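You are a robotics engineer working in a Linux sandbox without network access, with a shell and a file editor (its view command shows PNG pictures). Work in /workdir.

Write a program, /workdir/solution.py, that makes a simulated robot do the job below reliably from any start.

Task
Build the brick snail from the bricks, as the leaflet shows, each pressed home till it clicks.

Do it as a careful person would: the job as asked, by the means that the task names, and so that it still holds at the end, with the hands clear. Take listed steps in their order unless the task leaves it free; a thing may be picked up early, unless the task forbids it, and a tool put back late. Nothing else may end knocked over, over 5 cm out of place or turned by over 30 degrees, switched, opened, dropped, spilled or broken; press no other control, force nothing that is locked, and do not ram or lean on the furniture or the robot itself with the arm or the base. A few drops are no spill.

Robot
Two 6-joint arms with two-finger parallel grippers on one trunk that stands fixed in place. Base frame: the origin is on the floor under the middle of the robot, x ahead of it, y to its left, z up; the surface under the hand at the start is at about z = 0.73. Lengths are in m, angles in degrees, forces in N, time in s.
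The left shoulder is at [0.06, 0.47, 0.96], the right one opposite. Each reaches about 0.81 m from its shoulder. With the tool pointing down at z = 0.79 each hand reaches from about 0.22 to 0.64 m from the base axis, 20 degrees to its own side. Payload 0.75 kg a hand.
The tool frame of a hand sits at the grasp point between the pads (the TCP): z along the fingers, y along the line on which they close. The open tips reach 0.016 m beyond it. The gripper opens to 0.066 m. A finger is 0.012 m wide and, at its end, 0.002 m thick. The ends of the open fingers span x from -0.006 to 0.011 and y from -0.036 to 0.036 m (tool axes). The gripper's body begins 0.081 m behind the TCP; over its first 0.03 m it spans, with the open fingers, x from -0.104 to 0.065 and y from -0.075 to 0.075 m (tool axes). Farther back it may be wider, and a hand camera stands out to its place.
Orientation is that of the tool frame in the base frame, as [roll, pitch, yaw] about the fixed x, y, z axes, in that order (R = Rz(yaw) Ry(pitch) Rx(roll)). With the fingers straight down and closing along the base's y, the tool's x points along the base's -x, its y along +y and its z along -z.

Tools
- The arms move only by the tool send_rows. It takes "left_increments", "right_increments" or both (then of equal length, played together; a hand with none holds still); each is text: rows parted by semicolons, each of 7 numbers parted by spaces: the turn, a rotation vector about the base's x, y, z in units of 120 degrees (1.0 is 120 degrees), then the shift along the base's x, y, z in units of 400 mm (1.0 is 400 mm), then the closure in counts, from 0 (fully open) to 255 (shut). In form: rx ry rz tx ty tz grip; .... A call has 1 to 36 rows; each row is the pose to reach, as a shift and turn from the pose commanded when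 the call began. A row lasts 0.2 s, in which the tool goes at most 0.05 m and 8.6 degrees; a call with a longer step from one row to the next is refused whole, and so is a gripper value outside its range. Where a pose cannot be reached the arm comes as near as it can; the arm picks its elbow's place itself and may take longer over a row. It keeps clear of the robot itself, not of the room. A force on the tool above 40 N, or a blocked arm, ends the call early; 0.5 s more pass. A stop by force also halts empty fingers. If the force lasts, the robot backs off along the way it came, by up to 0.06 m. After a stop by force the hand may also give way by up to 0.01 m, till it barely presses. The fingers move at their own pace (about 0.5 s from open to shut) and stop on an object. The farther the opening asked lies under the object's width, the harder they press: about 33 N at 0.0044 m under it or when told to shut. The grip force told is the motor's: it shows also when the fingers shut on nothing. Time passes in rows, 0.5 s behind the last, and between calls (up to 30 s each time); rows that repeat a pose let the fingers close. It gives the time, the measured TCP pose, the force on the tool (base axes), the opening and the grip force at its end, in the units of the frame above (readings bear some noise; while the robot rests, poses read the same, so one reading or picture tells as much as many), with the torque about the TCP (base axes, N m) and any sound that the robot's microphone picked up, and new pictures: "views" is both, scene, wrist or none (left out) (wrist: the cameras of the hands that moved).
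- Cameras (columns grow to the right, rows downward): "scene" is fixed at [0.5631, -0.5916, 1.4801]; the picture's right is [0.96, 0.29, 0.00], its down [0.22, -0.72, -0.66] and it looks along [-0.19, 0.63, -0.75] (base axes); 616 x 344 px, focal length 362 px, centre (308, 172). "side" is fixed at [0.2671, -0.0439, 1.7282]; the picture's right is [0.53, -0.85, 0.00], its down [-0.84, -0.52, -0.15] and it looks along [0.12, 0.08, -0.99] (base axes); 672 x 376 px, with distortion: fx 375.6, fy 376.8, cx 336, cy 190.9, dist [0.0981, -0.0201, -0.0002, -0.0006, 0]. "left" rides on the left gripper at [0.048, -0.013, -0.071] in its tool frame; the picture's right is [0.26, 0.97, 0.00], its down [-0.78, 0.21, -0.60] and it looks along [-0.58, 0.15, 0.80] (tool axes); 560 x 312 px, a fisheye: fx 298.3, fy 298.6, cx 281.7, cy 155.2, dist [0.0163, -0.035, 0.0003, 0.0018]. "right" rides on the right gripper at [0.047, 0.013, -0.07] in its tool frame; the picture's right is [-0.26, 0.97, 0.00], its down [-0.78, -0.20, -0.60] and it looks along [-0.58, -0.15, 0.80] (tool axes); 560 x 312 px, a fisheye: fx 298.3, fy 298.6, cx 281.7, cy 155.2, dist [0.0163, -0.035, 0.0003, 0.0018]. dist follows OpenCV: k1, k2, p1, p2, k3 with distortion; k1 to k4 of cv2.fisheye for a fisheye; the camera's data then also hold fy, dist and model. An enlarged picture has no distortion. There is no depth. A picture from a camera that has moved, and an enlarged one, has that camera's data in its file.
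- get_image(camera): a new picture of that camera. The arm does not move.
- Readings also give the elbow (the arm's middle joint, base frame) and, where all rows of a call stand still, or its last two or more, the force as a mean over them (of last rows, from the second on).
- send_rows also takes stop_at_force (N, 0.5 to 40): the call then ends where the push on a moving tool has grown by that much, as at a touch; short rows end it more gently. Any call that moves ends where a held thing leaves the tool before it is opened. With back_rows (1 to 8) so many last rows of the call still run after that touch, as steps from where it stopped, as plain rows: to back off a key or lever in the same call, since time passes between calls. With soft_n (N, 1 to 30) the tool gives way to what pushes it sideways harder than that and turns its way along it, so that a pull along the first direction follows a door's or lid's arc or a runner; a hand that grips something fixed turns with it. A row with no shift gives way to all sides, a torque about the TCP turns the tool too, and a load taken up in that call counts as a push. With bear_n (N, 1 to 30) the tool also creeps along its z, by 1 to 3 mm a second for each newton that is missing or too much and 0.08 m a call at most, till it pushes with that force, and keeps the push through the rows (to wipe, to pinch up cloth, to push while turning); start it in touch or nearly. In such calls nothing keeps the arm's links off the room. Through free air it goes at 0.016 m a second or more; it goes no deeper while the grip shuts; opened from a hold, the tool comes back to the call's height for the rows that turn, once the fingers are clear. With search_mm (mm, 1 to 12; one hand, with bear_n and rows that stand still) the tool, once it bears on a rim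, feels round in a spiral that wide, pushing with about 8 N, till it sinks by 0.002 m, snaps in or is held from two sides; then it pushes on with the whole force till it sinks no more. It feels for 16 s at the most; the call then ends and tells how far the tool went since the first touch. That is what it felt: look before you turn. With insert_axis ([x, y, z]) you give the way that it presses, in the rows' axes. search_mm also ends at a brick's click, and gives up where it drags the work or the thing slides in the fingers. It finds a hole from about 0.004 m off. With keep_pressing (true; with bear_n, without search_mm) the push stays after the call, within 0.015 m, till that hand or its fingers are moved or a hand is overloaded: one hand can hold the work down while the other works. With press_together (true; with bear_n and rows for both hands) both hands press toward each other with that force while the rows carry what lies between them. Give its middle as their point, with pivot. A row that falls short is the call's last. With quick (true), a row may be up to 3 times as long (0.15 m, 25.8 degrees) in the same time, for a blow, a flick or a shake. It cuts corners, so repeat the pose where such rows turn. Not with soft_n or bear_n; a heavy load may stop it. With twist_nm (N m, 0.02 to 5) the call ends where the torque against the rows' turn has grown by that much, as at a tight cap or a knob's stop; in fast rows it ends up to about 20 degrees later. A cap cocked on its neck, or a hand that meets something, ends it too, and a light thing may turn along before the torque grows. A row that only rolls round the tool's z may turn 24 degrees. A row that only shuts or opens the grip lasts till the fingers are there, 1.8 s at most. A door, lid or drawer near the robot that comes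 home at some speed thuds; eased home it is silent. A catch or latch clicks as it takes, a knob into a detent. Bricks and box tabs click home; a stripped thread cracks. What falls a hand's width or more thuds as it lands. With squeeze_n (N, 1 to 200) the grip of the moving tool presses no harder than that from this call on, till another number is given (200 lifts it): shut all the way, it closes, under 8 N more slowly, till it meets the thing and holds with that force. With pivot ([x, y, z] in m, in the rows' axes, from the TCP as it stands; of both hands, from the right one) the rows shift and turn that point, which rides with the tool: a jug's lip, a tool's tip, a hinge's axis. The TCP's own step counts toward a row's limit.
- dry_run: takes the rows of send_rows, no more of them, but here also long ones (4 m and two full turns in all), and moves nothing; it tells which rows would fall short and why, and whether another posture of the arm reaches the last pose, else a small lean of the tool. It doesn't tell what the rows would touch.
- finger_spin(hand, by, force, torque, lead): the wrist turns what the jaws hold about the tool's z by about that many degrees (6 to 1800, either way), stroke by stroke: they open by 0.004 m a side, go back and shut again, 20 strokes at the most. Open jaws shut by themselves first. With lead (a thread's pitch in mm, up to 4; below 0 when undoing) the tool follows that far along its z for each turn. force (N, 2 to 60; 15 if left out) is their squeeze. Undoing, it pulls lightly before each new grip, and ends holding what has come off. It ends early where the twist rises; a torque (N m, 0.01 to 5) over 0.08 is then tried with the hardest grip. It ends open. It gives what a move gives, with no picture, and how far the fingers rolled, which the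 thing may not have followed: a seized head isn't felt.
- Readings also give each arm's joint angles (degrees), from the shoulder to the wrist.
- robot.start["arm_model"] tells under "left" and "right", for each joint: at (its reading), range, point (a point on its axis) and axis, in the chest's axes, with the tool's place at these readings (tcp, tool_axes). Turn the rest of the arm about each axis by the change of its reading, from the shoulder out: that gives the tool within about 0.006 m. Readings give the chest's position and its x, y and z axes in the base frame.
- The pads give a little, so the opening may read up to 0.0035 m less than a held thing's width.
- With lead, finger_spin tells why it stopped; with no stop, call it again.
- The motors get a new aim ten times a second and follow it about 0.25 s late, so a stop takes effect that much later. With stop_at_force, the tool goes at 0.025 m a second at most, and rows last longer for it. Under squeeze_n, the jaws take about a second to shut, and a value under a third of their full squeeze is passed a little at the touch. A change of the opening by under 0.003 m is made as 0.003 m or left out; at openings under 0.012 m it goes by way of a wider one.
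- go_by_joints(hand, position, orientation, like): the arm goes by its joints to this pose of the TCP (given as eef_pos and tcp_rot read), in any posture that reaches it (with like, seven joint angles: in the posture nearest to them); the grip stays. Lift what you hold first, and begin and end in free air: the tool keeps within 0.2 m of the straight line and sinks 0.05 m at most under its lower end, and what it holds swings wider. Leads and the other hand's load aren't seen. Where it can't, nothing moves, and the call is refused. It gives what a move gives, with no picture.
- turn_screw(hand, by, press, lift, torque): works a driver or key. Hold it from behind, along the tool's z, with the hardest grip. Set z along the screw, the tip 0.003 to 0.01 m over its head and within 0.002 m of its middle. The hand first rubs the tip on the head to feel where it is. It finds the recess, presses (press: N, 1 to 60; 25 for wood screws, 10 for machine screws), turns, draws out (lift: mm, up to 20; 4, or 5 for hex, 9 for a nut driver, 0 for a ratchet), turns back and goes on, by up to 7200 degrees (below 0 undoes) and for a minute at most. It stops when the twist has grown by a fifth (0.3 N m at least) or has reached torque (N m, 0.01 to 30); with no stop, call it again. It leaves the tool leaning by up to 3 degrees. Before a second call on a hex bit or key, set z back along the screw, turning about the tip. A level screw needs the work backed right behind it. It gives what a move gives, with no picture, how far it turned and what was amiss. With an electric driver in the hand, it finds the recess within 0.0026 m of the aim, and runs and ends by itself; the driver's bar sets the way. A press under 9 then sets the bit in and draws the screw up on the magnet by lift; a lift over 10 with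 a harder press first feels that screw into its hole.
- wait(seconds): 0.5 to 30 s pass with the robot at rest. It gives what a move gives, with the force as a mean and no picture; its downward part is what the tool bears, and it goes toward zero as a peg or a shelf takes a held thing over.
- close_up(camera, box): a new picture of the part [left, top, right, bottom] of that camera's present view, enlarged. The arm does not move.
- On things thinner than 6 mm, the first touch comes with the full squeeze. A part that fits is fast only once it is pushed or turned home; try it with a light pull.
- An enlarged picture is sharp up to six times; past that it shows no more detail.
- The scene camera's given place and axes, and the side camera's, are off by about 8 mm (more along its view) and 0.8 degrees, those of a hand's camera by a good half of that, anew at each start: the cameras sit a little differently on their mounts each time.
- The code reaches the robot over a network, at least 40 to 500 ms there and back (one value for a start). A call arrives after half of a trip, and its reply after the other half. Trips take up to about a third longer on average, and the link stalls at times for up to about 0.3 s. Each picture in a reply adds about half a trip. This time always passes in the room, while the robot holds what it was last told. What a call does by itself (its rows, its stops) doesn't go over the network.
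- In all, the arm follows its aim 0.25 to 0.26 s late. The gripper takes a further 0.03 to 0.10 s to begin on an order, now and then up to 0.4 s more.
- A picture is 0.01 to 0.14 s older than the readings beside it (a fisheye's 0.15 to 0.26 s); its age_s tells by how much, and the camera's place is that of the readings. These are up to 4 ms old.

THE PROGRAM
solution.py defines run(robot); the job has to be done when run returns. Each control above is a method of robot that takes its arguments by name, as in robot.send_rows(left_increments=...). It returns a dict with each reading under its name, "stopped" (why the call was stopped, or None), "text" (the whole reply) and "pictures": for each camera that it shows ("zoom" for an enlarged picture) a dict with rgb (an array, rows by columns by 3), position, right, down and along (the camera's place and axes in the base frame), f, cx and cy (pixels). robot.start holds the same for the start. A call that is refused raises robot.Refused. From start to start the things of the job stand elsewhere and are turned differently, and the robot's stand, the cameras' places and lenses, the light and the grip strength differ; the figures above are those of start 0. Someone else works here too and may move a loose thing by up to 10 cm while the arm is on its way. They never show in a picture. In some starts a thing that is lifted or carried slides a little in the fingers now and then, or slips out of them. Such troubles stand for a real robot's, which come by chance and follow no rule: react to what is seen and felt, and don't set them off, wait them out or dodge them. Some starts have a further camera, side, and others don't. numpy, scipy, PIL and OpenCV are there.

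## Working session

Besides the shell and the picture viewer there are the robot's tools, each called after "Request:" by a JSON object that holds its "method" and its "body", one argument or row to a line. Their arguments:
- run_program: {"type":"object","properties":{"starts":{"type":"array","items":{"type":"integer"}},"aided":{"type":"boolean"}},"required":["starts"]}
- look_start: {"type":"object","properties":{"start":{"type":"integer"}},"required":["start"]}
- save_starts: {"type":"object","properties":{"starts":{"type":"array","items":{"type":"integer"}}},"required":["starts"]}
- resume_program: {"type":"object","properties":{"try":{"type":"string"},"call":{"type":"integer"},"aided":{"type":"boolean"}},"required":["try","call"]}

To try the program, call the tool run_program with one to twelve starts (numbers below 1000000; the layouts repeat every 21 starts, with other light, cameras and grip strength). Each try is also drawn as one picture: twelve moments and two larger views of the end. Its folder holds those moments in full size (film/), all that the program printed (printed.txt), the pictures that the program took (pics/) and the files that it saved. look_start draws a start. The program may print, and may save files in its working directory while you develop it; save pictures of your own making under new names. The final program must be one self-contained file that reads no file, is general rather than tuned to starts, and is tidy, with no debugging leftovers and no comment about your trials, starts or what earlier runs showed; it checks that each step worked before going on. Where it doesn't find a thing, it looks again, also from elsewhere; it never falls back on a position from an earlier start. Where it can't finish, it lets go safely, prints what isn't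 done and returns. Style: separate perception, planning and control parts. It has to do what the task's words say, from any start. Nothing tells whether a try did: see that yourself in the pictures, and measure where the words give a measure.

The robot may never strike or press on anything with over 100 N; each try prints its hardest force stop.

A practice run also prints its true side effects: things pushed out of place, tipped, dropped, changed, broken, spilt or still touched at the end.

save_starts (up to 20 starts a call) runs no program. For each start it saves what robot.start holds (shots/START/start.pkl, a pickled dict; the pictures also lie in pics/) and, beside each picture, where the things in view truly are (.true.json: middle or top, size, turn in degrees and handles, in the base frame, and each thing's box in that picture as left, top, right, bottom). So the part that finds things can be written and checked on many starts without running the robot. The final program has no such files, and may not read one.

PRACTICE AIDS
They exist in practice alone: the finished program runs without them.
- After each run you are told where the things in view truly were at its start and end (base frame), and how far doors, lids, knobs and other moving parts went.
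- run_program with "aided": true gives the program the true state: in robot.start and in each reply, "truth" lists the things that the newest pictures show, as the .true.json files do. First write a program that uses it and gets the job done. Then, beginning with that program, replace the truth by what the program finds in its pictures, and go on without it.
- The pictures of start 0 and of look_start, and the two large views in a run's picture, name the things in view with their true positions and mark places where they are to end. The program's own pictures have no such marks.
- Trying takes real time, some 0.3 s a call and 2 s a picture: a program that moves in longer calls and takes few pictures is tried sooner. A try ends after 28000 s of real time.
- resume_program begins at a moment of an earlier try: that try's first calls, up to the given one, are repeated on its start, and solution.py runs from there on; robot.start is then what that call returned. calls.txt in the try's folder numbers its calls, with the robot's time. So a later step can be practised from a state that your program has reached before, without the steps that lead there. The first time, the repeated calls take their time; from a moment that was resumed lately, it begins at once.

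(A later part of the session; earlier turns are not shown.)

```bash
cd /workdir && cat src/e_finding.py
```

```text
# ======================================================================================
# Perception: finding the plate, the bricks and the free table in a view from above.
# ======================================================================================

AREA_NEAR, AREA_FAR, AREA_SIDE = 0.14, 0.80, 0.53
AREA = np.array(list(itertools.product(np.linspace(AREA_NEAR + 0.02, AREA_FAR - 0.02, 40),
                                       np.linspace(0.03 - AREA_SIDE, AREA_SIDE - 0.03, 60), [TABLE])))
GRAIN = 0.8 * MM
GLARE = 0.5
STUD_LEVEL = TABLE + BRICK_HEIGHT + STUD_HEIGHT

TINTS = dict(white=(0, 0, 0), black=(0, 0, 0), yellow=(0.54, 0.26, -0.8), red=(0.81, -0.35, -0.47), blue=(-0.65, -0.1, 0.75))

Sighting = namedtuple("Sighting", "kind pose tint score")
Litter = namedtuple("Litter", "spot tint")
Census = namedtuple("Census", "plate loose ground")


def zoom_boxes(view):
    """Parts of a fixed camera's picture that cover the work area finely enough when enlarged."""
    grid = AREA[view.shows(view.pixels(AREA), 0)]
    pixels, scales = view.pixels(grid), view.focal / np.linalg.norm(grid - view.frame[:3, 3], axis=1)
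    boxes = []
    while len(pixels):
        first = pixels[:, 1].argmin()
        size, margin = np.minimum(view.size * GRAIN * scales[first], view.size), 15 * MM * scales[first]
        band = pixels[:, 1] < pixels[first, 1] + size[1] - 2 * margin
        low = np.clip(np.array([pixels[band, 0].min(), pixels[first, 1]]) - margin, 0, view.size - size)
        high = low + size
        done = ((pixels >= np.where(low > 0, low + margin - 1, -1))
                & (pixels <= np.where(high < view.size - 0.5, high - margin, np.inf))).all(1)
        boxes.append([round(value) for value in (*low, *high)])
        pixels, scales = pixels[~done], scales[~done]
    return boxes


def from_above(views):
    """Joins views from one place into the picture that a camera there would take looking straight down."""
    eye = views[0].frame[:3, 3]
    size = round(2 * AREA_SIDE / GRAIN), round((AREA_FAR - AREA_NEAR) / GRAIN)
    top = View(dict(rgb=np.zeros((*size[::-1], 3)), position=eye, right=(0, -1, 0), down=(-1, 0, 0), along=-UP,
                    f=(eye[2] - TABLE) / GRAIN, cx=(AREA_SIDE - eye[1]) / GRAIN, cy=(AREA_FAR - eye[0]) / GRAIN), GLARE)
    total = np.zeros((*size[::-1], 4), np.float32)
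    for view in views:
        inside = np.pad(view.blocked[1:-1, 1:-1] == 0, 1).astype(np.uint8)
        weight = np.minimum(cv2.distanceTransform(inside, cv2.DIST_L2, 3), 25)[..., None]
        layers = np.concatenate([view.rgb * weight, weight], -1)
        total += cv2.warpPerspective(layers, np.linalg.inv(top.rays()) @ view.rays(), size)
    top.rgb = (total[..., :3] / np.maximum(total[..., 3:], 1e-3)).clip(0, 255).astype(np.uint8)
    top.blocked = cv2.dilate((total[..., 3] < 1).astype(np.uint8), np.ones((5, 5)))
    return top


def stud_spots(top):
    """Places in a view from above that look like a stud, the clearest first."""
    scale = top.focal / (top.frame[2, 3] - STUD_LEVEL)
    gx, gy = (slope.mean(2) for slope in top.slopes)
    response = np.zeros_like(gx)
    for angle in np.arange(16) * np.pi / 8:
        cos, sin = np.float32([np.cos(angle), np.sin(angle)])
        across, sideways = gx * cos + gy * sin, np.abs(gy * cos - gx * sin)
        for radius, sign in ((STUD_INNER, 1), (STUD_OUTER, -1)):
            clean = np.maximum(np.maximum(sign * across, -GLARE * sign * across) - 0.7 * sideways - 0.004, 0)
            back = np.float32([[1, 0, -radius * scale * cos], [0, 1, -radius * scale * sin]])
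            response += cv2.warpAffine(clean / (clean + 0.03), back, tuple(top.size)) / 32
    rows, columns = np.nonzero((response == cv2.dilate(response, np.ones((15, 15)))) & (response > 0.27) & (top.blocked == 0))
    order = np.argsort(-response[rows, columns])
    return top.ground(np.c_[columns, rows][order], STUD_LEVEL)


def fit_level(view, bodies, guess, slack):
    """Refines the pose of a group that lies level on the table; the guess is in the base frame."""
    seen = inverse(view.frame) @ guess
    prior = seen, spread(seen, 10 * MM, 8 * MM, 1 * DEG, 8 * DEG)
    return refine(view, bodies, refine(view, bodies, seen, slack, prior).pose, 1 * MM, prior)


def on_the_table(view, frame):
    """The pose on the table that looks most like this pose in the camera's frame."""
    found = view.frame @ frame
    return flat_pose(*view.ground(view.project(frame[:3, 3]), TABLE), yaw_of(found))


def mostly_seen(view, kind, frame):
    return view.shows(view.project(apply(frame, kind.point))).mean() > 0.7


def best_turn(search, kind, step):
    yaws = np.arange(0, kind.symmetry, step) if kind.symmetry else [0]
    return max((search.best(kind.alone, flat_pose(*search.spot[:2], TABLE, yaw)) for yaw in yaws), key=lambda found: found[0])


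def find_plate(top, spots, model):
    """Looks for the plate, with what is built on it, where studs are crowded. Returns its fit or None."""
    best = -np.inf, None
    for _ in range(3):
        close = np.linalg.norm(spots[:, None] - spots, axis=2) < 70 * MM
        if len(spots) == 0 or close.sum(1).max() < 12:
            break
        crowd = close[close.sum(1).argmax()]
        middle = np.r_[spots[crowd, :2].mean(0), TABLE + PLATE_HEIGHT + 2 * MM]
        _, guess = best_turn(Search(top, middle, 70 * MM, 0.13, 1.2 * MM), PLATE, 1.5 * DEG)
        seen = fit_level(top, PLATE.alone, guess, 3 * MM).pose
        for twin in PLATE.twins():
            fit = fit_level(top, model, top.frame @ count_studs(top, model, seen @ twin, guess), 1 * MM)
            weight = evidence(top, model, fit.pose)
            log('    plate? %.2f %.0f' % (fit.score, weight), (top.frame @ fit.pose)[:3, 3]) #D
            if fit.score > 0.36 and mostly_seen(top, PLATE, fit.pose) and weight > best[0]:
                best = weight, fit
        if best[1] is not None:
            break
        spots = spots[~crowd]
    return best[1]


def colours_of(view, kind, frame):
    """The logarithmic colours of the pixels that a brick covers at this pose in the camera's frame."""
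    inner = (kind.corners - kind.corners.mean(0)) * 0.85 + kind.corners.mean(0)
    mask = np.zeros_like(view.blocked)
    cv2.fillConvexPoly(mask, cv2.convexHull(view.project(apply(frame, inner)).astype(np.int32)), 1)
    return view.log[mask > 0]


def hues(colours):
    return colours - colours.mean(-1, keepdims=True)


def tint_of(colours):
    """The hue of the more vivid of these colours: a vector, of unit length unless they are pale."""
    vividness = np.linalg.norm(hues(colours), axis=1)
    tint = np.median(hues(colours)[vividness >= np.median(vividness)], axis=0)
    return tint / max(norm(tint), 0.6)


def find_brick(top, spot):
    """Tries every kind of brick round a spot. Returns the kind that fits best and its fit."""
    search = Search(top, spot - 2 * MM * UP, 27 * MM, 62 * MM, GRAIN)
    fits = [(kind, fit_level(top, kind.alone, best_turn(search, kind, 2.4 * MM / kind.half[0])[1], 2.5 * MM))
            for kind in (ROUND, TWO, SLOPE, THREE, FOUR)]
    return max(fits, key=lambda option: (option[1].score - 0.38) * option[1].count)


def find_parts(top, model):
    """Sightings of the plate and of the upright bricks, and the view with all these blocked out."""
    spots, found = stud_spots(top), []
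    top = copy.copy(top)
    top.blocked = top.blocked.copy()

    def note(kind, fit, bodies):
        found.append(Sighting(kind, on_the_table(top, fit.pose), tint_of(colours_of(top, kind, fit.pose)), fit.score))
        for shape, place in bodies:
            top.block(apply(fit.pose @ place, np.r_[shape.corners, shape.studs]), grow=2)

    fit = find_plate(top, spots, model)
    if fit:
        note(PLATE, fit, model)
    for spot in spots[top.shows(top.pixels(spots))][:160]:
        for _ in range(2):
            if not top.shows(top.pixels(spot)):
                break
            kind, fit = find_brick(top, spot)
            if fit.score < 0.53 or fit.stud_score < 0.4 or not mostly_seen(top, kind, fit.pose):
                break
            note(kind, fit, kind.alone)
    return found, top


def merged(known, fresh):
    """Adds what only a further view shows, shifted by as much as the two views differ on the things round it."""
    gaps = np.array([[apart(a.pose, b.pose) + (a.kind is not b.kind or norm(a.tint - b.tint) > 0.6)
                      for b in fresh] for a in known]).reshape(len(known), len(fresh))
    pairs = [(known[i], fresh[j]) for i, j in zip(*linear_sum_assignment(np.minimum(gaps, 0.06))) if gaps[i, j] < 0.06]
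    result = list(known)
    for sighting in fresh:
        if any(sighting is b for _, b in pairs):
            continue
        if pairs:
            weights = [1 / (apart(b.pose, sighting.pose) ** 2 + 0.05 ** 2) ** 2 for _, b in pairs]
            offset = np.average([a.pose[:3, 3] - b.pose[:3, 3] for a, b in pairs], axis=0, weights=weights)
            sighting = sighting._replace(pose=shift(*offset) @ sighting.pose)
        rivals = [other for other in result if apart(other.pose, sighting.pose) < other.kind.half[1] + sighting.kind.half[1] - 6 * MM]
        if all(other.kind.half[0] < sighting.kind.half[0] for other in rivals):
            result = [other for other in result if not any(other is rival for rival in rivals)] + [sighting]
    return result


def among(frame, others):
    return sum(apart(frame, other) < 20 * MM for other in others)


def allot(sightings, places, doubted):
    """Pairs sightings with the places that still need a brick. Those at doubted poses are the last choice."""
    def cost(sighting, place):
        if sighting.kind is not place.kind:
            return 9
        return norm(sighting.tint - TINTS[place.colour]) - sighting.score + 0.5 * among(sighting.pose, doubted)

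    costs = np.array([[cost(sighting, place) for place in places] for sighting in sightings]).reshape(len(sightings), len(places))
    return [Piece(places[j].colour, places[j].kind, sightings[i].pose)
            for i, j in zip(*linear_sum_assignment(np.minimum(costs, 0.3))) if costs[i, j] < 0.3]


def has_colour(view, piece, frame):
    """Whether most of what a piece would cover, at this pose in the camera's frame, has its colour."""
    if not view.shows(view.project(apply(frame, piece.kind.core))):
        return False
    colours = colours_of(view, piece.kind, frame)
    tints = hues(colours) / np.maximum(np.linalg.norm(hues(colours), axis=1, keepdims=True), 1.1)
    alike = np.linalg.norm(tints - TINTS[piece.colour], axis=1) < 0.45
    dark = colours.mean(1) < np.percentile(view.log[::8, ::8].mean(2), 75) - 0.9
    return (alike & {"black": dark, "white": ~dark}.get(piece.colour, True)).mean() > 0.5


def stray_guesses(view, piece, spot, columns):
    """Poses round a spot, on the table or on the columns, at which the edges of a brick fit best; level and leaning."""
    kind, searches, guesses = piece.kind, [], []
    for step in itertools.product(np.arange(-2, 3) * 32 * MM, repeat=2):
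        corners = spot + (*step, 0) + box_corners((-12 * MM, -12 * MM, 0), (12 * MM, 12 * MM, 0))
        for level in set(np.max([np.where(level_gaps(corners, c) < 0, c.top, TABLE) for c in columns], axis=0).round(3)):
            foot = np.r_[spot[:2] + step, level]
            if view.shows(view.pixels(foot + 15 * MM * UP)):
                searches.append((foot, Search(view, foot + 15 * MM * UP, 17 * MM, norm(kind.half) + 30 * MM, GRAIN)))
    for rest in kind.rests():
        yaws = np.arange(0, 2 * np.pi if abs(rest[2, 2]) < 0.9 else kind.symmetry or DEG, min(3 * MM / kind.half[0], 12 * DEG))
        tries = [search.best(kind.alone, flat_pose(*foot, yaw) @ rest, most=120) for foot, search in searches for yaw in yaws]
        ranked = (guess for _, guess in sorted(tries, key=lambda found: -found[0]))
        guesses += itertools.islice((guess for guess in ranked if has_colour(view, piece, inverse(view.frame) @ guess)), 8)
    tilts = 14 * DEG * np.array([(0, 0, 0), (1, 0, 0), (-1, 0, 0), (0, 1, 0), (0, -1, 0)])
    return [nudged(guess @ shift(*kind.core), np.r_[0, 0, 0, tilt]) @ shift(*-kind.core) for guess in guesses for tilt in tilts]


def find_stray(view, piece, spot, model, plate):
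    """Looks round a spot for a brick that may lie anyhow: (the weight of the evidence, its pose or None).

    `plate` is the model's pose in the camera's frame. What a guess would hide of the model counts against it.
    """
    kind, best = piece.kind, (12, None)
    screens = [(shape, plate @ at) for shape, at in model]
    inside = kind.core + 0.6 * (kind.outline - kind.core)
    unscreened = evidence(view, model, plate)
    for guess in stray_guesses(view, piece, spot, [column_of(shape, view.frame @ at) for shape, at in screens]):
        seen = inverse(view.frame) @ guess
        for slack in (4 * MM, 2 * MM, 1 * MM):
            fit = refine(view, kind.alone, seen, slack, (seen, spread(seen, 6 * MM, 6 * MM, 8 * DEG, 8 * DEG)), screens)
            seen = fit.pose
        free = all(shape.depth(apply(inverse(at) @ seen, inside)).max() < 0 for shape, at in screens)
        if free and fit.score > FAIR_FIT and has_colour(view, piece, seen):
            weight = evidence(view, kind.alone, seen, screens) + min(evidence(view, model, plate, [(kind, seen)]) - unscreened, 0)
            find_stray.all.append((weight, fit, norm(tint_of(colours_of(view, kind, seen)) - TINTS[piece.colour]))) #D
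            best = max(best, (weight, view.frame @ seen), key=lambda found: found[0])
    return best
find_stray.all = [] #D


class Ground:
    """A map of where the table is bare but for the parts.

    It is made from a view `top`, and from `rest`, the same with the parts blocked out.
    `blocks` are the dark boxes that stand on the table, `litter` is what is small and unknown there.
    """

    CELL = 5 * GRAIN
    TALL = 78 * MM

    def __init__(self, top, rest, sightings, earlier=None):
        ticks = np.arange(AREA_NEAR, AREA_FAR, self.CELL), np.arange(-AREA_SIDE, AREA_SIDE, self.CELL)
        self.grid = np.stack(np.broadcast_arrays(ticks[0][:, None], ticks[1], TABLE), -1)
        pixels = top.pixels(self.grid)
        slope = np.sqrt(sum((part ** 2).mean(2) for part in gradients(top.log, 1.5)))
        smooth = (lookup(cv2.dilate(slope, np.ones((5, 5))), pixels) < 0.024) & top.shows(pixels)
        labels = cv2.connectedComponents(self._grown(smooth, -8 * MM).astype(np.uint8), connectivity=4)[1]
        bare, parts = np.zeros_like(smooth), np.zeros_like(smooth)
        for sighting in sightings:
            gaps = level_gaps(self.grid, column_of(sighting.kind, sighting.pose))
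            votes = np.bincount(labels[gaps < 40 * MM], minlength=2)[1:]
            bare |= (labels == votes.argmax() + 1) & (votes.max() > 0)
            parts |= gaps < 22 * MM
        grey = cv2.GaussianBlur(top.log.mean(2), (0, 0), 2)
        dark = (grey < np.median(lookup(grey, pixels)[bare | parts]) - 0.45).astype(np.uint8) & (top.blocked == 0)
        strays = np.unique(labels[~self._hull(parts) | (lookup(dark, pixels) > 0)])
        bare = self._grown(self._grown(bare | (labels > 0) & ~np.isin(labels, strays), 14 * MM), -6 * MM)
        table = self._hull(bare)
        self.extent = self._grown(self._hull(parts), 60 * MM) | (earlier.extent if earlier else False)
        self.ever_clear = self._grown(bare | parts & table, -8 * MM) | (earlier.ever_clear if earlier else False)
        free = (bare | parts & table) & self.extent
        self._room = self._depth(free) - self._depth(~free)
        self.litter = self._litter(rest, pixels, bare)
        self.blocks = self._blocks(top, (lookup(dark, pixels) > 0) & table & ~bare & ~parts) or (earlier.blocks if earlier else [])

    def _litter(self, rest, pixels, bare):
        """Small patches on the table whose colour is neither its own nor that of a shadow on it."""
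        colours = lookup(cv2.GaussianBlur(rest.log, (0, 0), 1.5), pixels)
        off = colours - np.median(colours[bare], axis=0)
        unlike = (np.linalg.norm(hues(off), axis=2) > 0.09) | (off.mean(2) < -0.7)
        patches = self._patches(self._grown(unlike & rest.shows(pixels), -1.2 * self.CELL))
        return [Litter(self.grid[patch].mean(0), tint_of(colours[patch])) for patch in patches
                if 3 <= patch.sum() < (70 * MM / self.CELL) ** 2 and self.ever_clear[patch].mean() > 0.5]

    def _blocks(self, top, dark):
        """A box stands where both its foot and its top fall within a dark outline."""
        tops = top.ground(top.pixels(self.grid + self.TALL * UP), TABLE)
        blocks = []
        for outline in map(self._hull, self._patches(self._grown(self._grown(dark, -10 * MM), 10 * MM))):
            foot = self.grid[outline & self._read(outline, tops)]
            middle, size, angle = cv2.minAreaRect(foot[:, :2].astype(np.float32))
            if min(size) > 40 * MM:
                blocks.append(Column(flat_pose(*middle, 0, angle * DEG), np.array(size) / 2 + 6 * MM, TABLE + self.TALL + 2 * MM))
        return blocks

    def _depth(self, mask):
        """For each cell of a region: how far it is from the nearest cell outside."""
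        return np.minimum(cv2.distanceTransform(mask.astype(np.uint8), cv2.DIST_L2, 5), 250) * self.CELL

    def _grown(self, mask, by):
        return self._depth(~mask) <= by if by > 0 else self._depth(mask) > -by

    @staticmethod
    def _patches(mask):
        count, labels = cv2.connectedComponents(mask.astype(np.uint8))
        return (labels == label for label in range(1, count))

    @staticmethod
    def _hull(mask):
        hull = np.zeros(mask.shape, np.uint8)
        if mask.any():
            cv2.fillConvexPoly(hull, cv2.convexHull(cv2.findNonZero(mask.astype(np.uint8))), 1)
        return hull > 0

    def _read(self, field, points):
        cells = np.rint((points[..., :2] - self.grid[0, 0, :2]) / self.CELL).astype(int).clip(0, np.array(field.shape) - 1)
        return field[cells[..., 0], cells[..., 1]]

    def room(self, points):
        """How far inside the bare table these points lie."""
        return self._read(self._room, points)

    def gap(self, points):
        """How far these points are from the nearest block."""
        return np.min([np.ones(points.shape[:-1])] + [level_gaps(points, block) for block in self.blocks], axis=0)

    def spots(self, radius):
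        spots = self.grid[::4, ::4].reshape(-1, 3)
        return spots[self.room(spots) > radius]


def survey(tops, model, places, doubted, ground):
    """Takes in views from above, one after the other, until the plate and a brick for each place are found."""
    sightings, views = [], []
    for top in tops:
        fresh, rest = find_parts(top, model)
        views.append((len(fresh), top, rest))
        sightings = merged(sightings, fresh)
        plate = max((seen for seen in sightings if seen.kind is PLATE), key=lambda seen: seen.score, default=None)
        loose = allot(sightings, places, doubted)
        log('  SURVEY', len(fresh), len(sightings), len(loose), 'of', len(places), bool(plate), ['%.2f' % seen.score for seen in fresh]); draw_top(top, fresh) #D
        if plate and len(loose) == len(places) and not any(among(piece.pose, doubted) for piece in loose):
            break
    _, top, rest = max(views, key=lambda view: view[0])
    return plate and Census(plate.pose, loose, Ground(top, rest, sightings, ground))
```

```bash
cd /workdir && cat src/g_plans.py
```

```text
# ======================================================================================
# Planning: grasps, free spots and the plate's place.
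# ======================================================================================

DOWN = pose(turn((0, np.pi, 0)))
GRIP_DEPTH = 11.5 * MM
STUD_SPAN = PITCH + 2 * STUD_OUTER
FULL_OPENING = 66 * MM
PICK_REACH, SEAT_REACH = 0.59, 0.56
BODY_FRONT = 0.255
AMPLE, SCANT = 7 * MM, 1.5 * MM
RISKY = 4.5
JOINT_MARGINS = np.array([14, 1.5, 8, 14, 14, 14]) * DEG

Column = namedtuple("Column", "pose half top")
Hold = namedtuple("Hold", "cost tool width rest", defaults=[np.eye(4)])
Grasp = namedtuple("Grasp", "cost tool opening rest")
Relay = namedtuple("Relay", "chain grasp target")
Drag = namedtuple("Drag", "chain tool move")


def column_of(kind, frame):
    """The upright box that a part takes up."""
    corners = apply(frame, np.r_[kind.corners, kind.studs])
    across = unit(max(frame[:2, :3].T, key=norm))
    footprint = flat_pose(0, 0, 0, np.arctan2(across[1], across[0]))
    inside = apply(inverse(footprint), corners)
    low, high = inside.min(0), inside.max(0)
    return Column(footprint @ shift(*(low + high)[:2] / 2), (high - low)[:2] / 2, high[2])


def level_gaps(points, column):
    outside = np.abs(apply(inverse(column.pose), points)[..., :2]) - column.half
    return np.linalg.norm(np.maximum(outside, 0), axis=-1) + np.minimum(outside.max(-1), 0)


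def clearance(points, columns):
    """How near the points come to the columns. Height above a column counts as room."""
    return min([np.maximum(level_gaps(points, c), 2 * (points[..., 2] - c.top)).min() for c in columns], default=1.0)


def hand_body():
    """Points on the fingers' rail, the camera and the housing opposite it, in the tool's frame."""
    rail = [(x, y, z) for x, z in ((-38, -99), (-28, -81), (-7, -81), (14, -81), (28, -99)) for y in range(-75, 76, 15)]
    camera = [(x, y, z) for x, z in ((30, -80), (45, -69), (55, -69), (65, -78)) for y in (-24, -8, 8, 24)]
    housing = [(x, y, z) for x, z in ((-60, -114), (-82, -104), (-104, -96), (-114, -114)) for y in (-22, 0, 22)]
    return MM * np.array(rail + camera + housing)


HAND_BODY = hand_body()
FINGER = MM * np.array([(share * (6 + 0.34 * min(h, 56)), side * (2.5 + 0.43 * min(h, 56)), 16 - h)
                        for h in (0, 4, 8, 12, 18, 26, 36, 46, 56, 66, 76, 86) for share in (-1, -0.5, 0, 0.5, 1) for side in (0, 1)])


def hand_points(opening):
    return np.concatenate([*on_fingers(FINGER, opening), HAND_BODY])


def block_arm(view, chain, q):
    """Marks what an arm hides of a fixed camera's view. Its upper part is bent at a corner behind the elbow."""
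    ball = unit(np.array([step for step in itertools.product((-1, 0, 1), repeat=3) if any(step)]))
    elbow, wrist, tool = chain.links(q)
    corner = chain.shoulder + 0.95 * (chain.links(q - (0, chain.crook, 0, 0, 0, 0))[0] - chain.shoulder)
    rods = [(chain.shoulder - 0.1 * UP, chain.shoulder, 60 * MM), (chain.shoulder, corner, 33 * MM),
            (corner, elbow, 56 * MM), (elbow, wrist, 50 * MM)]
    bodies = [np.r_[start + radius * ball, end + radius * ball] for start, end, radius in rods]
    for body in bodies + [np.r_[wrist + 60 * MM * ball, apply(tool, hand_points(FULL_OPENING))]]:
        view.block(apply(inverse(view.frame), body))


def uncovering_poses(picture, chain, first, others):
    """The few of the other poses in which an arm lets a fixed camera see what it hides in the first."""
    def shown(tool):
        view = View(picture)
        block_arm(view, chain, chain.solve(tool))
        return view.shows(view.pixels(AREA), 0)

    seen, options, chosen = shown(first), [(shown(tool), tool) for tool in others], []
    while True:
        more, tool = max(options, key=lambda option: (option[0] & ~seen).sum())
        if (more & ~seen).mean() < 0.01:
            return chosen
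        seen, chosen = seen | more, chosen + [tool]


def hand_room(tool, opening, columns, moves=np.zeros(3)):
    """The room that the hand has at this pose and on these moves from it. Its body is less surely placed than its fingers."""
    points = apply(tool, hand_points(opening)) + moves
    fingers, body = np.split(points, [-len(HAND_BODY)], axis=-2)
    return min(clearance(fingers, columns), (clearance(body, columns) - 4 * MM) / 2, 3 * (points[..., 2].min() - TABLE - 3 * MM))


class Layout:
    """What is known of the things on the table.

    `doubted` are poses where a brick was looked for in vain, `foiled` are tool poses where a grasp went wrong,
    and `lost` is a brick that has got away, at its last known pose.
    """

    def __init__(self):
        self.ground = self.plate = self.lost = None
        self.loose, self.built = [], []
        self.doubted, self.foiled = [], []

    def take_in(self, census):
        """Notes where things are now. The ends of a bare plate keep their names."""
        plate = census.plate
        if self.plate and not self.built:
            plate = max((plate @ twin for twin in PLATE.twins()), key=lambda twin: twin[:3, 0] @ self.plate.pose[:3, 0])
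        self.plate, self.loose, self.ground = Piece("green", PLATE, plate), census.loose + self.strays(), census.ground

    def lose(self, piece, frame):
        self.loose, self.lost = self.without(piece).loose, Piece(piece.colour, piece.kind, frame)

    def strays(self):
        return [piece for piece in self.loose if piece.astray]

    def unprovided(self, pieces):
        """The empty places that are left when each of these pieces has been given one."""
        places = self.missing()
        for piece in pieces:
            places.remove(next(filter(piece.matches, places)))
        return places

    def model(self):
        return PLATE.alone + [(brick.kind, brick.pose) for brick in self.built]

    def missing(self):
        return [place for place in LEAFLET if place not in self.built]

    def failures(self, tool):
        return sum(apart(tool, other) < 20 * MM and norm(difference(tool, other)[3:]) < 12 * DEG for other in self.foiled)

    def without(self, piece):
        other = copy.copy(self)
        other.loose = [loose for loose in self.loose if loose is not piece]
        return other

    def columns(self, but=(), near=None, within=0.2):
        parts = [(piece.kind, piece.pose) for piece in self.loose + [self.plate] if piece not in but]
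        parts += [(brick.kind, self.plate.pose @ brick.pose) for brick in self.built]
        return self.ground.blocks + [column_of(kind, at) for kind, at in parts if near is None or apart(at, near) < within + kind.half[0]]


def strain(chain, tool):
    """The cost of a low tool pose near the end of the arm's reach or near the robot's body; infinite past them."""
    q = chain.solve(tool) - chain.bias
    spare = np.minimum(q - chain.limits[:, 0], chain.limits[:, 1] - q)
    stretch = chain.stretch(tool)
    if stretch > PICK_REACH or (spare < JOINT_MARGINS).any() or q[4] < 16 * DEG:
        return np.inf
    told = chain.forward(q)
    jutting = 60 * MM * max(told[0, 0], 0) ** 2 * np.clip(4 * told[0, 2], 0, 1)
    ahead = apply(told, -0.1 * UP)[0] - BODY_FRONT + 16 * MM * told[0, 0] ** 2 - jutting
    excesses = (stretch - 0.55) / 0.04, (8 * DEG - spare[1]) / (4 * DEG), (20 * MM - ahead) / (12 * MM)
    return sum(max(excess, 0) ** 2 for excess in excesses) + abs(q[5]) / 8 if ahead > 0 else np.inf


def within_reach(chain, tool):
    return strain(chain, tool) < np.inf


def holds(kind, for_building):
    """Ways to take an upright part, with the tool's pose in the part's frame."""
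    if kind is PLATE:
        places = [(i * PITCH, j * PITCH) for i in range(-5, 6) for j in (-2, 0, 2)]
        for (x, y), quarter, lean in itertools.product(places, range(4), (0, -15, 15, -25, 25)):
            tips = flat_pose(x, y, PLATE_HEIGHT + 1 * MM, quarter * np.pi / 2) @ pose(turn((0, lean * DEG, 0)))
            yield Hold(8 * np.hypot(x, y) + abs(lean) / 15, tips @ shift(z=FINGER_TIP) @ DOWN, STUD_SPAN)
        return
    crosswise = kind is TWO or (kind is THREE and not for_building)
    yaws = range(0, 360, 15 if kind is ROUND else 90 if crosswise else 180)
    leans = [(0, 0)] if for_building else itertools.product(range(-40, 41, 5), (0, -10, 10))
    for yaw, (lean, sideways) in itertools.product(yaws, leans):
        length, width = kind.half if yaw % 180 == 0 else kind.half[::-1]
        spare = min(max(length - 16 * MM, 0), 6 * MM if for_building else np.inf)
        for along in {0, -spare, spare}:
            depth = GRIP_DEPTH if for_building else 10 * MM if sideways else 8 * MM + abs(lean) * 0.08 * MM
            tips = shift(-3 * MM if kind is SLOPE else 0) @ flat_pose(0, 0, depth, yaw * DEG) @ shift(along)
            tool = tips @ pose(turn((0, lean * DEG, 0)) @ turn((sideways * DEG, 0, 0))) @ shift(z=FINGER_TIP) @ DOWN
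            cost = (lean / 25) ** 2 + abs(sideways) / 4 + 40 * abs(along)
            yield Hold(cost, tool, 2 * width + abs(sideways) * 0.2 * MM)


def righting_holds(kind, frame):
    """Ways to take a brick that lies toppled at this pose, each with the rest in which it is then set down.

    Leaning one way to take it and the other way to let go, the hand turns it by up to a quarter turn about the line
    on which the fingers close; the last of the way it may tip by itself. A brick that can only be taken by its top
    and bottom is first stood on end. The last choice is to move it without turning it up.
    """
    up = frame[2, :3]
    x, y, z = np.eye(3)
    sides = [twin[:3, 1] for twin in kind.twins(24)] if kind is ROUND else [y, -y] + [x, -x] * (kind in (TWO, THREE))
    axes = [(axis, z) for axis in sides if abs(axis @ up) < (0.15 if kind is ROUND else 0.6)]
    axes += [(axis, up if axes else x) for axis in (z, -z) if abs(axis @ up) < 0.6]
    for axis, wanted in axes:
        now, extent = unit(up - (up @ axis) * axis), kind.outline @ axis
        core = np.r_[kind.studs.mean(0)[:2], kind.height / 2]
        core += ((extent.min() + extent.max()) / 2 - core @ axis) * axis
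        angle = np.arctan2(axis @ np.cross(now, wanted), now @ wanted) / DEG
        turns = [np.clip(way, -90, 90) for way in (angle, angle - np.copysign(360, angle)) if 20 < abs(way) < 200]
        ways = [(3 * abs(share - 0.5) + 2.5 * (1 - part), share * part * way, part * way)
                for way in turns for part in (1, 0.72) for share in (0.25, 0.33, 0.42, 0.5, 0.58, 0.67, 0.75)]
        ways += [(2.6 + abs(lean) / 40, lean, 0) for lean in (0, -15, 15, -30, 30)]
        for (cost, lean, way), short in itertools.product(ways, (0, 3 * MM, 6 * MM)):
            back, then = turn(lean * DEG * axis) @ now, turn(way * DEG * axis) @ now
            tool = pose(np.array([np.cross(back, axis), axis, -back]).T, core + (FINGER_TIP - 3 * MM + short) * back)
            yield Hold(cost + 100 * short, tool, np.ptp(extent), kind.resting(np.array([axis, np.cross(then, axis), then])))


def cramp(room):
    """The cost of passing things with no more room than this."""
    return (max(AMPLE - room, 0) / (3 * MM)) ** 2 if room >= SCANT else np.inf


def rate_hold(chain, layout, tool, width, columns, margins=(8 * MM, 5 * MM, 3 * MM)):
    """The cost of bringing the open hand to this pose, and the best opening for it."""
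    effort = strain(chain, tool) + max(unit((chain.shoulder - tool[:3, 3])[:2]) @ tool[:2, 2], 0)
    if effort == np.inf:
        return np.inf, 0.0
    safety, opening = -1.0, 0.0
    for margin in margins:
        trial = min(width + 2 * margin, FULL_OPENING)
        room = min(hand_room(tool, trial, columns), (trial - width) / 2)
        safety, opening = max((safety, opening), (room, trial))
        if room >= margin - 1e-6:
            break
    return effort + cramp(safety) + 3 * layout.failures(tool), opening


def grasps(chain, layout, piece, for_building=False):
    """All ways in which this arm can take a piece, the best first."""
    columns = layout.columns([piece], piece.pose)
    margins = (2.4 * MM,) if piece.kind is PLATE else (8 * MM, 5 * MM, 3 * MM)
    options = righting_holds(piece.kind, piece.pose) if toppled(piece.pose) else holds(piece.kind, for_building)
    found = []
    for hold in sorted(options, key=lambda hold: hold.cost):
        if found and hold.cost > found[0].cost + 2 and piece.kind is not PLATE:
            break
        extra, opening = rate_hold(chain, layout, piece.pose @ hold.tool, hold.width, columns, margins)
        if extra < np.inf:
            found = sorted(found + [Grasp(hold.cost + extra, hold.tool, opening, hold.rest)], key=lambda grasp: grasp.cost)
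    return found


def seatings(chain, layout, place, hold):
    """The poses, in the plate's frame, in which a brick so held can be set on its place, with costs, the best first."""
    found = []
    for twin in place.kind.twins(24):
        target = place.pose @ twin
        closing = (target @ hold)[:3, 1]
        across_the_wall = abs(closing[0 if place.kind is ROUND else 1]) > 0.99
        effort = strain(chain, layout.plate.pose @ target @ hold) if across_the_wall else np.inf
        if effort < np.inf:
            found.append((effort + 100 * apart(target @ hold, shift(*footing(place))), target))
    return sorted(found, key=lambda option: option[0])


def building_grasp(chain, layout, piece, place):
    """The best grasp with which the piece can go straight to its place, if there is a good one."""
    if toppled(piece.pose) or not piece.matches(place):
        return None
    options = [grasp._replace(cost=grasp.cost + cost) for grasp in grasps(chain, layout, piece, for_building=True)
               for cost, _ in seatings(chain, layout, place, grasp.tool)]
    return min(options, key=lambda grasp: grasp.cost, default=None)


def next_holds(builder, layout, piece, rest):
    """The holds with which the building arm could go on with a brick that rests so."""
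    if toppled(rest):
        return [hold for hold in righting_holds(piece.kind, rest) if hold.cost < 0.35]
    place, options = next(filter(piece.matches, layout.missing())), list(holds(piece.kind, for_building=True))
    return [hold for hold in options if seatings(builder, layout, place, hold.tool)] or options


def free_spots(chain, builder, layout, piece, keep_off=()):
    """Spots where the building arm can take a brick up again, the best first, with their costs.

    The building arm itself keeps the patch that both arms reach free, as far as it can.
    """
    spots = layout.ground.spots(18 * MM + norm(piece.kind.half))
    span = np.linalg.norm(spots[:, :2] - builder.shoulder[:2], axis=1)
    room = np.min([level_gaps(spots, column) for column in layout.columns([piece]) + list(keep_off)], axis=0)
    room -= norm(piece.kind.half)
    costs = (np.maximum(30 * MM - room, 0) / (10 * MM)) ** 2 + (np.maximum(span - 0.53, 0) / 0.03) ** 2
    costs += 4 * np.linalg.norm(spots[:, :2] - piece.pose[:2, 3], axis=1)
    if chain is builder:
        costs += 0.7 * (np.linalg.norm(spots[:, :2] - builder.shoulder[:2] * (1, -1), axis=1) < PICK_REACH + 0.04)
    good = np.flatnonzero((room > 8 * MM) & (span < PICK_REACH - 0.02) & (span > 0.25) & (layout.ground.gap(spots) > 75 * MM))
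    return [(costs[k], spots[k]) for k in good[np.argsort(costs[good])]]


def best_put_down(chain, builder, layout, piece, grasp, keep_off=()):
    """Where this arm best sets down a brick that it holds so: (cost, the brick's pose or None)."""
    best = np.inf, None
    lean, again = norm((grasp.rest @ grasp.tool)[:2, 2]), next_holds(builder, layout, piece, grasp.rest)
    for cost, spot in free_spots(chain, builder, layout, piece, keep_off):
        if cost > best[0]:
            break
        if norm((spot - chain.shoulder)[:2]) > PICK_REACH + chain.tool * lean + 0.02:
            continue
        columns = layout.columns([piece], shift(*spot))
        for yaw in range(0, 360, 20):
            target = flat_pose(*spot, yaw * DEG) @ grasp.rest
            extra, _ = rate_hold(chain, layout, target @ grasp.tool, grasp.opening - 10 * MM, columns, (5 * MM,))
            if cost + extra < best[0]:
                extra += min(hold.cost + rate_hold(builder, layout, target @ hold.tool, hold.width, columns)[0] for hold in again)
                best = min(best, (cost + extra, target), key=lambda option: option[0])
    return best


def plan_relay(chains, builder, layout, piece, keep_off=()):
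    """How a brick is best carried to a free spot, or None."""
    best = np.inf, None
    for chain in chains:
        tried = set()
        for grasp in grasps(chain, layout, piece):
            lean = round(norm((grasp.rest @ grasp.tool)[:2, 2]), 1)
            if grasp.cost < min(best[0], RISKY) and lean not in tried:
                tried.add(lean)
                cost, target = best_put_down(chain, builder, layout, piece, grasp, keep_off)
                best = min(best, (grasp.cost + cost, Relay(chain, grasp, target)), key=lambda option: option[0])
    return best[1]


def plan_making_way(chains, builder, layout, piece, keep_off=()):
    """Another brick that keeps this one from being relayed and can be moved, and where that one must not go."""
    for other in sorted(layout.without(piece).loose, key=lambda other: apart(other.pose, piece.pose)):
        relay = plan_relay(chains, builder, layout.without(other), piece, keep_off)
        if relay:
            needed = [Column(at, piece.kind.half + 15 * MM, TABLE) for at in (piece.pose, relay.target)] + list(keep_off)
            if plan_relay(chains, builder, layout, other, needed):
                return other, needed
    return None


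def touches(chain, layout, piece):
    """Poses, in a brick's frame, in which the shut fingers rest between its studs, with costs, the best first."""
    studs, found = piece.kind.studs, []
    columns = layout.columns([piece], piece.pose)
    gaps = [studs.mean(0)] if len(studs) <= 4 else [studs[k:k + 4].mean(0) for k in range(0, len(studs) - 2, 2)]
    outward = np.arctan2(*(piece.pose[:3, 3] - chain.shoulder)[1::-1])
    ways = [np.pi, *(outward + np.arange(-40, 41, 10) * DEG)]
    for gap, way, lean in itertools.product(gaps, ways, np.arange(0, 41, 5) * DEG):
        tips = flat_pose(*gap[:2], piece.kind.height, way - yaw_of(piece.pose)) @ pose(turn((0, -lean, 0)))
        tips = tips @ shift(5 * MM * np.sin(lean))
        tool = raised(tips, 3 * MM * np.sin(lean)) @ shift(z=FINGER_TIP) @ DOWN
        for hold in (tool @ flat_pose(0, 0, 0, roll) for roll in np.arange(4) * np.pi / 2):
            at = piece.pose @ hold
            cost = (lean / (25 * DEG)) ** 2 + abs(at[2, 1]) + strain(chain, at) + 3 * layout.failures(at)
            if cost < np.inf:
                found.append((cost + cramp(hand_room(at, 0, columns)), hold))
    return sorted((option for option in found if option[0] < np.inf), key=lambda option: option[0])


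def plan_drag(chains, layout, piece):
    """How a brick that cannot be gripped where it lies is best drawn over the table by the finger ends, or None."""
    columns, others = layout.columns([piece], piece.pose), layout.without(piece)
    outline = apply(piece.pose, piece.kind.point[~piece.kind.on_rim][::4]) * (1, 1, 0)
    cramped = min(clearance(outline, columns), 12 * MM) - 0.1 * MM
    options = {chain: touches(chain, layout, piece)[:6] for chain in chains}
    best = np.inf, None
    for length, angle in itertools.product(np.arange(30, 120, 20) * MM, np.arange(0, 360, 20) * DEG):
        move = length * np.array([np.cos(angle), np.sin(angle), 0])
        steps = np.linspace(0, move, 8)[:, None]
        if min(clearance(outline + steps, columns), layout.ground.room(outline + move).min()) < cramped:
            continue
        moved = Piece(piece.colour, piece.kind, shift(*move) @ piece.pose)
        drags = [(cost + 10 * length + cramp(hand_room(piece.pose @ tool, 0, columns, steps[1:])), Drag(chain, tool, move))
                 for chain in chains for cost, tool in options[chain] if within_reach(chain, moved.pose @ tool)]
        cost, drag = min(drags, key=lambda option: option[0], default=(np.inf, None))
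        if cost < best[0]:
            then = min((grasp.cost for chain in chains for grasp in grasps(chain, others, moved)[:1]), default=np.inf)
            best = min(best, (cost + then if then < RISKY else np.inf, drag), key=lambda option: option[0])
    return best[1]


def seat_margins(chain, plate, places, moves=np.zeros((1, 3))):
    """For each move of the plate from this pose: by how much all these places are then well within reach."""
    seats = np.array([(plate @ place.pose)[:3, 3] for place in places]) + moves[:, None]
    wrists = seats + UP * (GRIP_DEPTH + FINGER_TIP + 10 * MM + chain.tool)
    return np.minimum(SEAT_REACH - np.linalg.norm(wrists - chain.shoulder, axis=2), seats[..., 0] - BODY_FRONT - 30 * MM).min(1)


def sweep(start, goal):
    """Columns over the ground that the plate covers on its way."""
    step = difference(goal, start)
    return [Column(nudged(start, share * step), PLATE.half, TABLE + PLATE_HEIGHT) for share in np.linspace(0, 1, 6)]


def in_the_way(layout, goal):
    path = sweep(layout.plate.pose, goal)
    outlines = [apply(piece.pose, piece.kind.corners) for piece in layout.loose]
    return [piece for piece, corners in zip(layout.loose, outlines)
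            if min(level_gaps(corners, column).min() for column in path) < 12 * MM]


def plan_site(chains, layout):
    """The arm that builds, and the plate's pose now and for building; a bare plate has no front or back."""
    options = []
    ticks = np.arange(-14, 15) * 15 * MM
    moves = np.array(list(itertools.product(ticks, ticks, [0])))
    outline = PLATE.point[~PLATE.on_rim][::8]
    for chain, twin in itertools.product(chains, [np.eye(4)] if layout.built else PLATE.twins()):
        start = layout.plate.pose @ twin
        out_of_reach = sum(apart(piece.pose, shift(*chain.shoulder)) > PICK_REACH - 0.02 for piece in layout.loose)
        if seat_margins(chain, start, layout.missing()) > 0:
            options.append((0.3 * out_of_reach, chain, start, start))
        for yaw in np.arange(-60, 61, 15) * DEG:
            turned = nudged(start, np.r_[0, 0, 0, UP * yaw])
            margins = seat_margins(chain, turned, layout.missing(), moves)
            on_table = layout.ground.room(apply(turned, outline) + moves[:, None]).min(1) > 12 * MM
            for move in moves[on_table & (margins > 12 * MM) & (margins < 60 * MM)]:
                options.append((0.3 * out_of_reach + 1 + 12 * norm(move) + abs(yaw), chain, start, shift(*move) @ turned))
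    best = np.inf, None
    for cost, chain, start, goal in sorted(options, key=lambda option: option[0]):
        if cost > best[0]:
            break
        if goal is not start:
            cost += len(in_the_way(layout, goal @ inverse(start) @ layout.plate.pose))
            if layout.ground.gap(apply(goal, outline)).min() < 45 * MM:
                continue
        best = min(best, (cost, (chain, start, goal)), key=lambda option: option[0])
    return best[1]


def passing_height(chain, layout, start, goal, points):
    """The height at which the TCP takes these points of the hand and its load clear over all on the way."""
    postures = np.linspace(chain.solve(start), chain.solve(goal), 13)
    relative = np.concatenate([points @ chain.forward(q)[:3, :3].T for q in postures])
    radius = np.linalg.norm(relative[:, :2], axis=1)
    path = np.linspace(start[:3, 3], goal[:3, 3], 40)
    height = TABLE + BRICK_HEIGHT + STUD_HEIGHT - relative[:, 2].min()
    for column in layout.columns():
        near = radius > level_gaps(path, column).min() - 20 * MM
        if near.any():
            height = max(height, column.top - relative[near, 2].min())
    return height + 14 * MM


def viewpoints(chains, layout, spot):
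    """Two ways, as (chain, tool pose), to look at a spot on the table from near by and from opposite sides."""
    tops = [column.top for column in layout.columns() if level_gaps(spot, column) < 0.11]
    height = max(tops + [STUD_LEVEL]) + 65 * MM
    options = []
    for chain, yaw in itertools.product(chains, np.arange(12) * 30 * DEG):
        tool = flat_pose(*spot[:2], height, yaw) @ shift(-0.2 * (height - TABLE)) @ DOWN
        if within_reach(chain, tool):
            options.append((strain(chain, tool), chain, tool))
    found = []
    for _ in range(min(len(options), 2)):
        found.append(min(options, key=lambda option: option[0] + sum(
            2 * tool[:3, 0] @ option[2][:3, 0] + (chain is not option[1]) for chain, tool in found))[1:])
    return found


def hiding_places(layout, piece):
    """Spots where a brick like this may lie that was not made out from afar, the likeliest first."""
    litter = [item.spot for item in layout.ground.litter if norm(item.tint - TINTS[piece.colour]) < 0.7]
    on_the_plate = apply(layout.plate.pose, [(x, 0, 0) for x in (-55 * MM, 55 * MM)])
    return litter[:6] + list(on_the_plate) + [frame[:3, 3] for frame in layout.doubted[-1:]]


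def open_side(layout, place):
    """The direction, in the plate's frame, that leads away from a place's neighbours in its layer."""
    offsets = [place.pose[:3, 3] - brick.pose[:3, 3] for brick in layout.built]
    beside = [offset for offset in offsets if abs(offset[2]) < 1 * MM]
    return unit(min(beside, key=norm)) if beside else np.array([1.0, 0, 0])


def pressing_spot(place):
    """Where the finger ends best press on a brick's studs, in the plate's frame."""
    studs = apply(place.pose, place.kind.studs.mean(0))
    return studs if place.kind is SLOPE else np.r_[footing(place)[:2], studs[2]]


def topmost(layout):
    """The built bricks that can be pressed from above, the latest first, but those on the overhang last."""
    def covers(upper, lower):
        return (upper.pose[2, 3] > lower.pose[2, 3]
                and level_gaps(pressing_spot(lower), column_of(upper.kind, upper.pose)) < PITCH - 1 * MM)

    bare = [brick for brick in reversed(layout.built) if not any(covers(other, brick) for other in layout.built)]
    return sorted(bare, key=lambda brick: brick.kind is ROUND)
```

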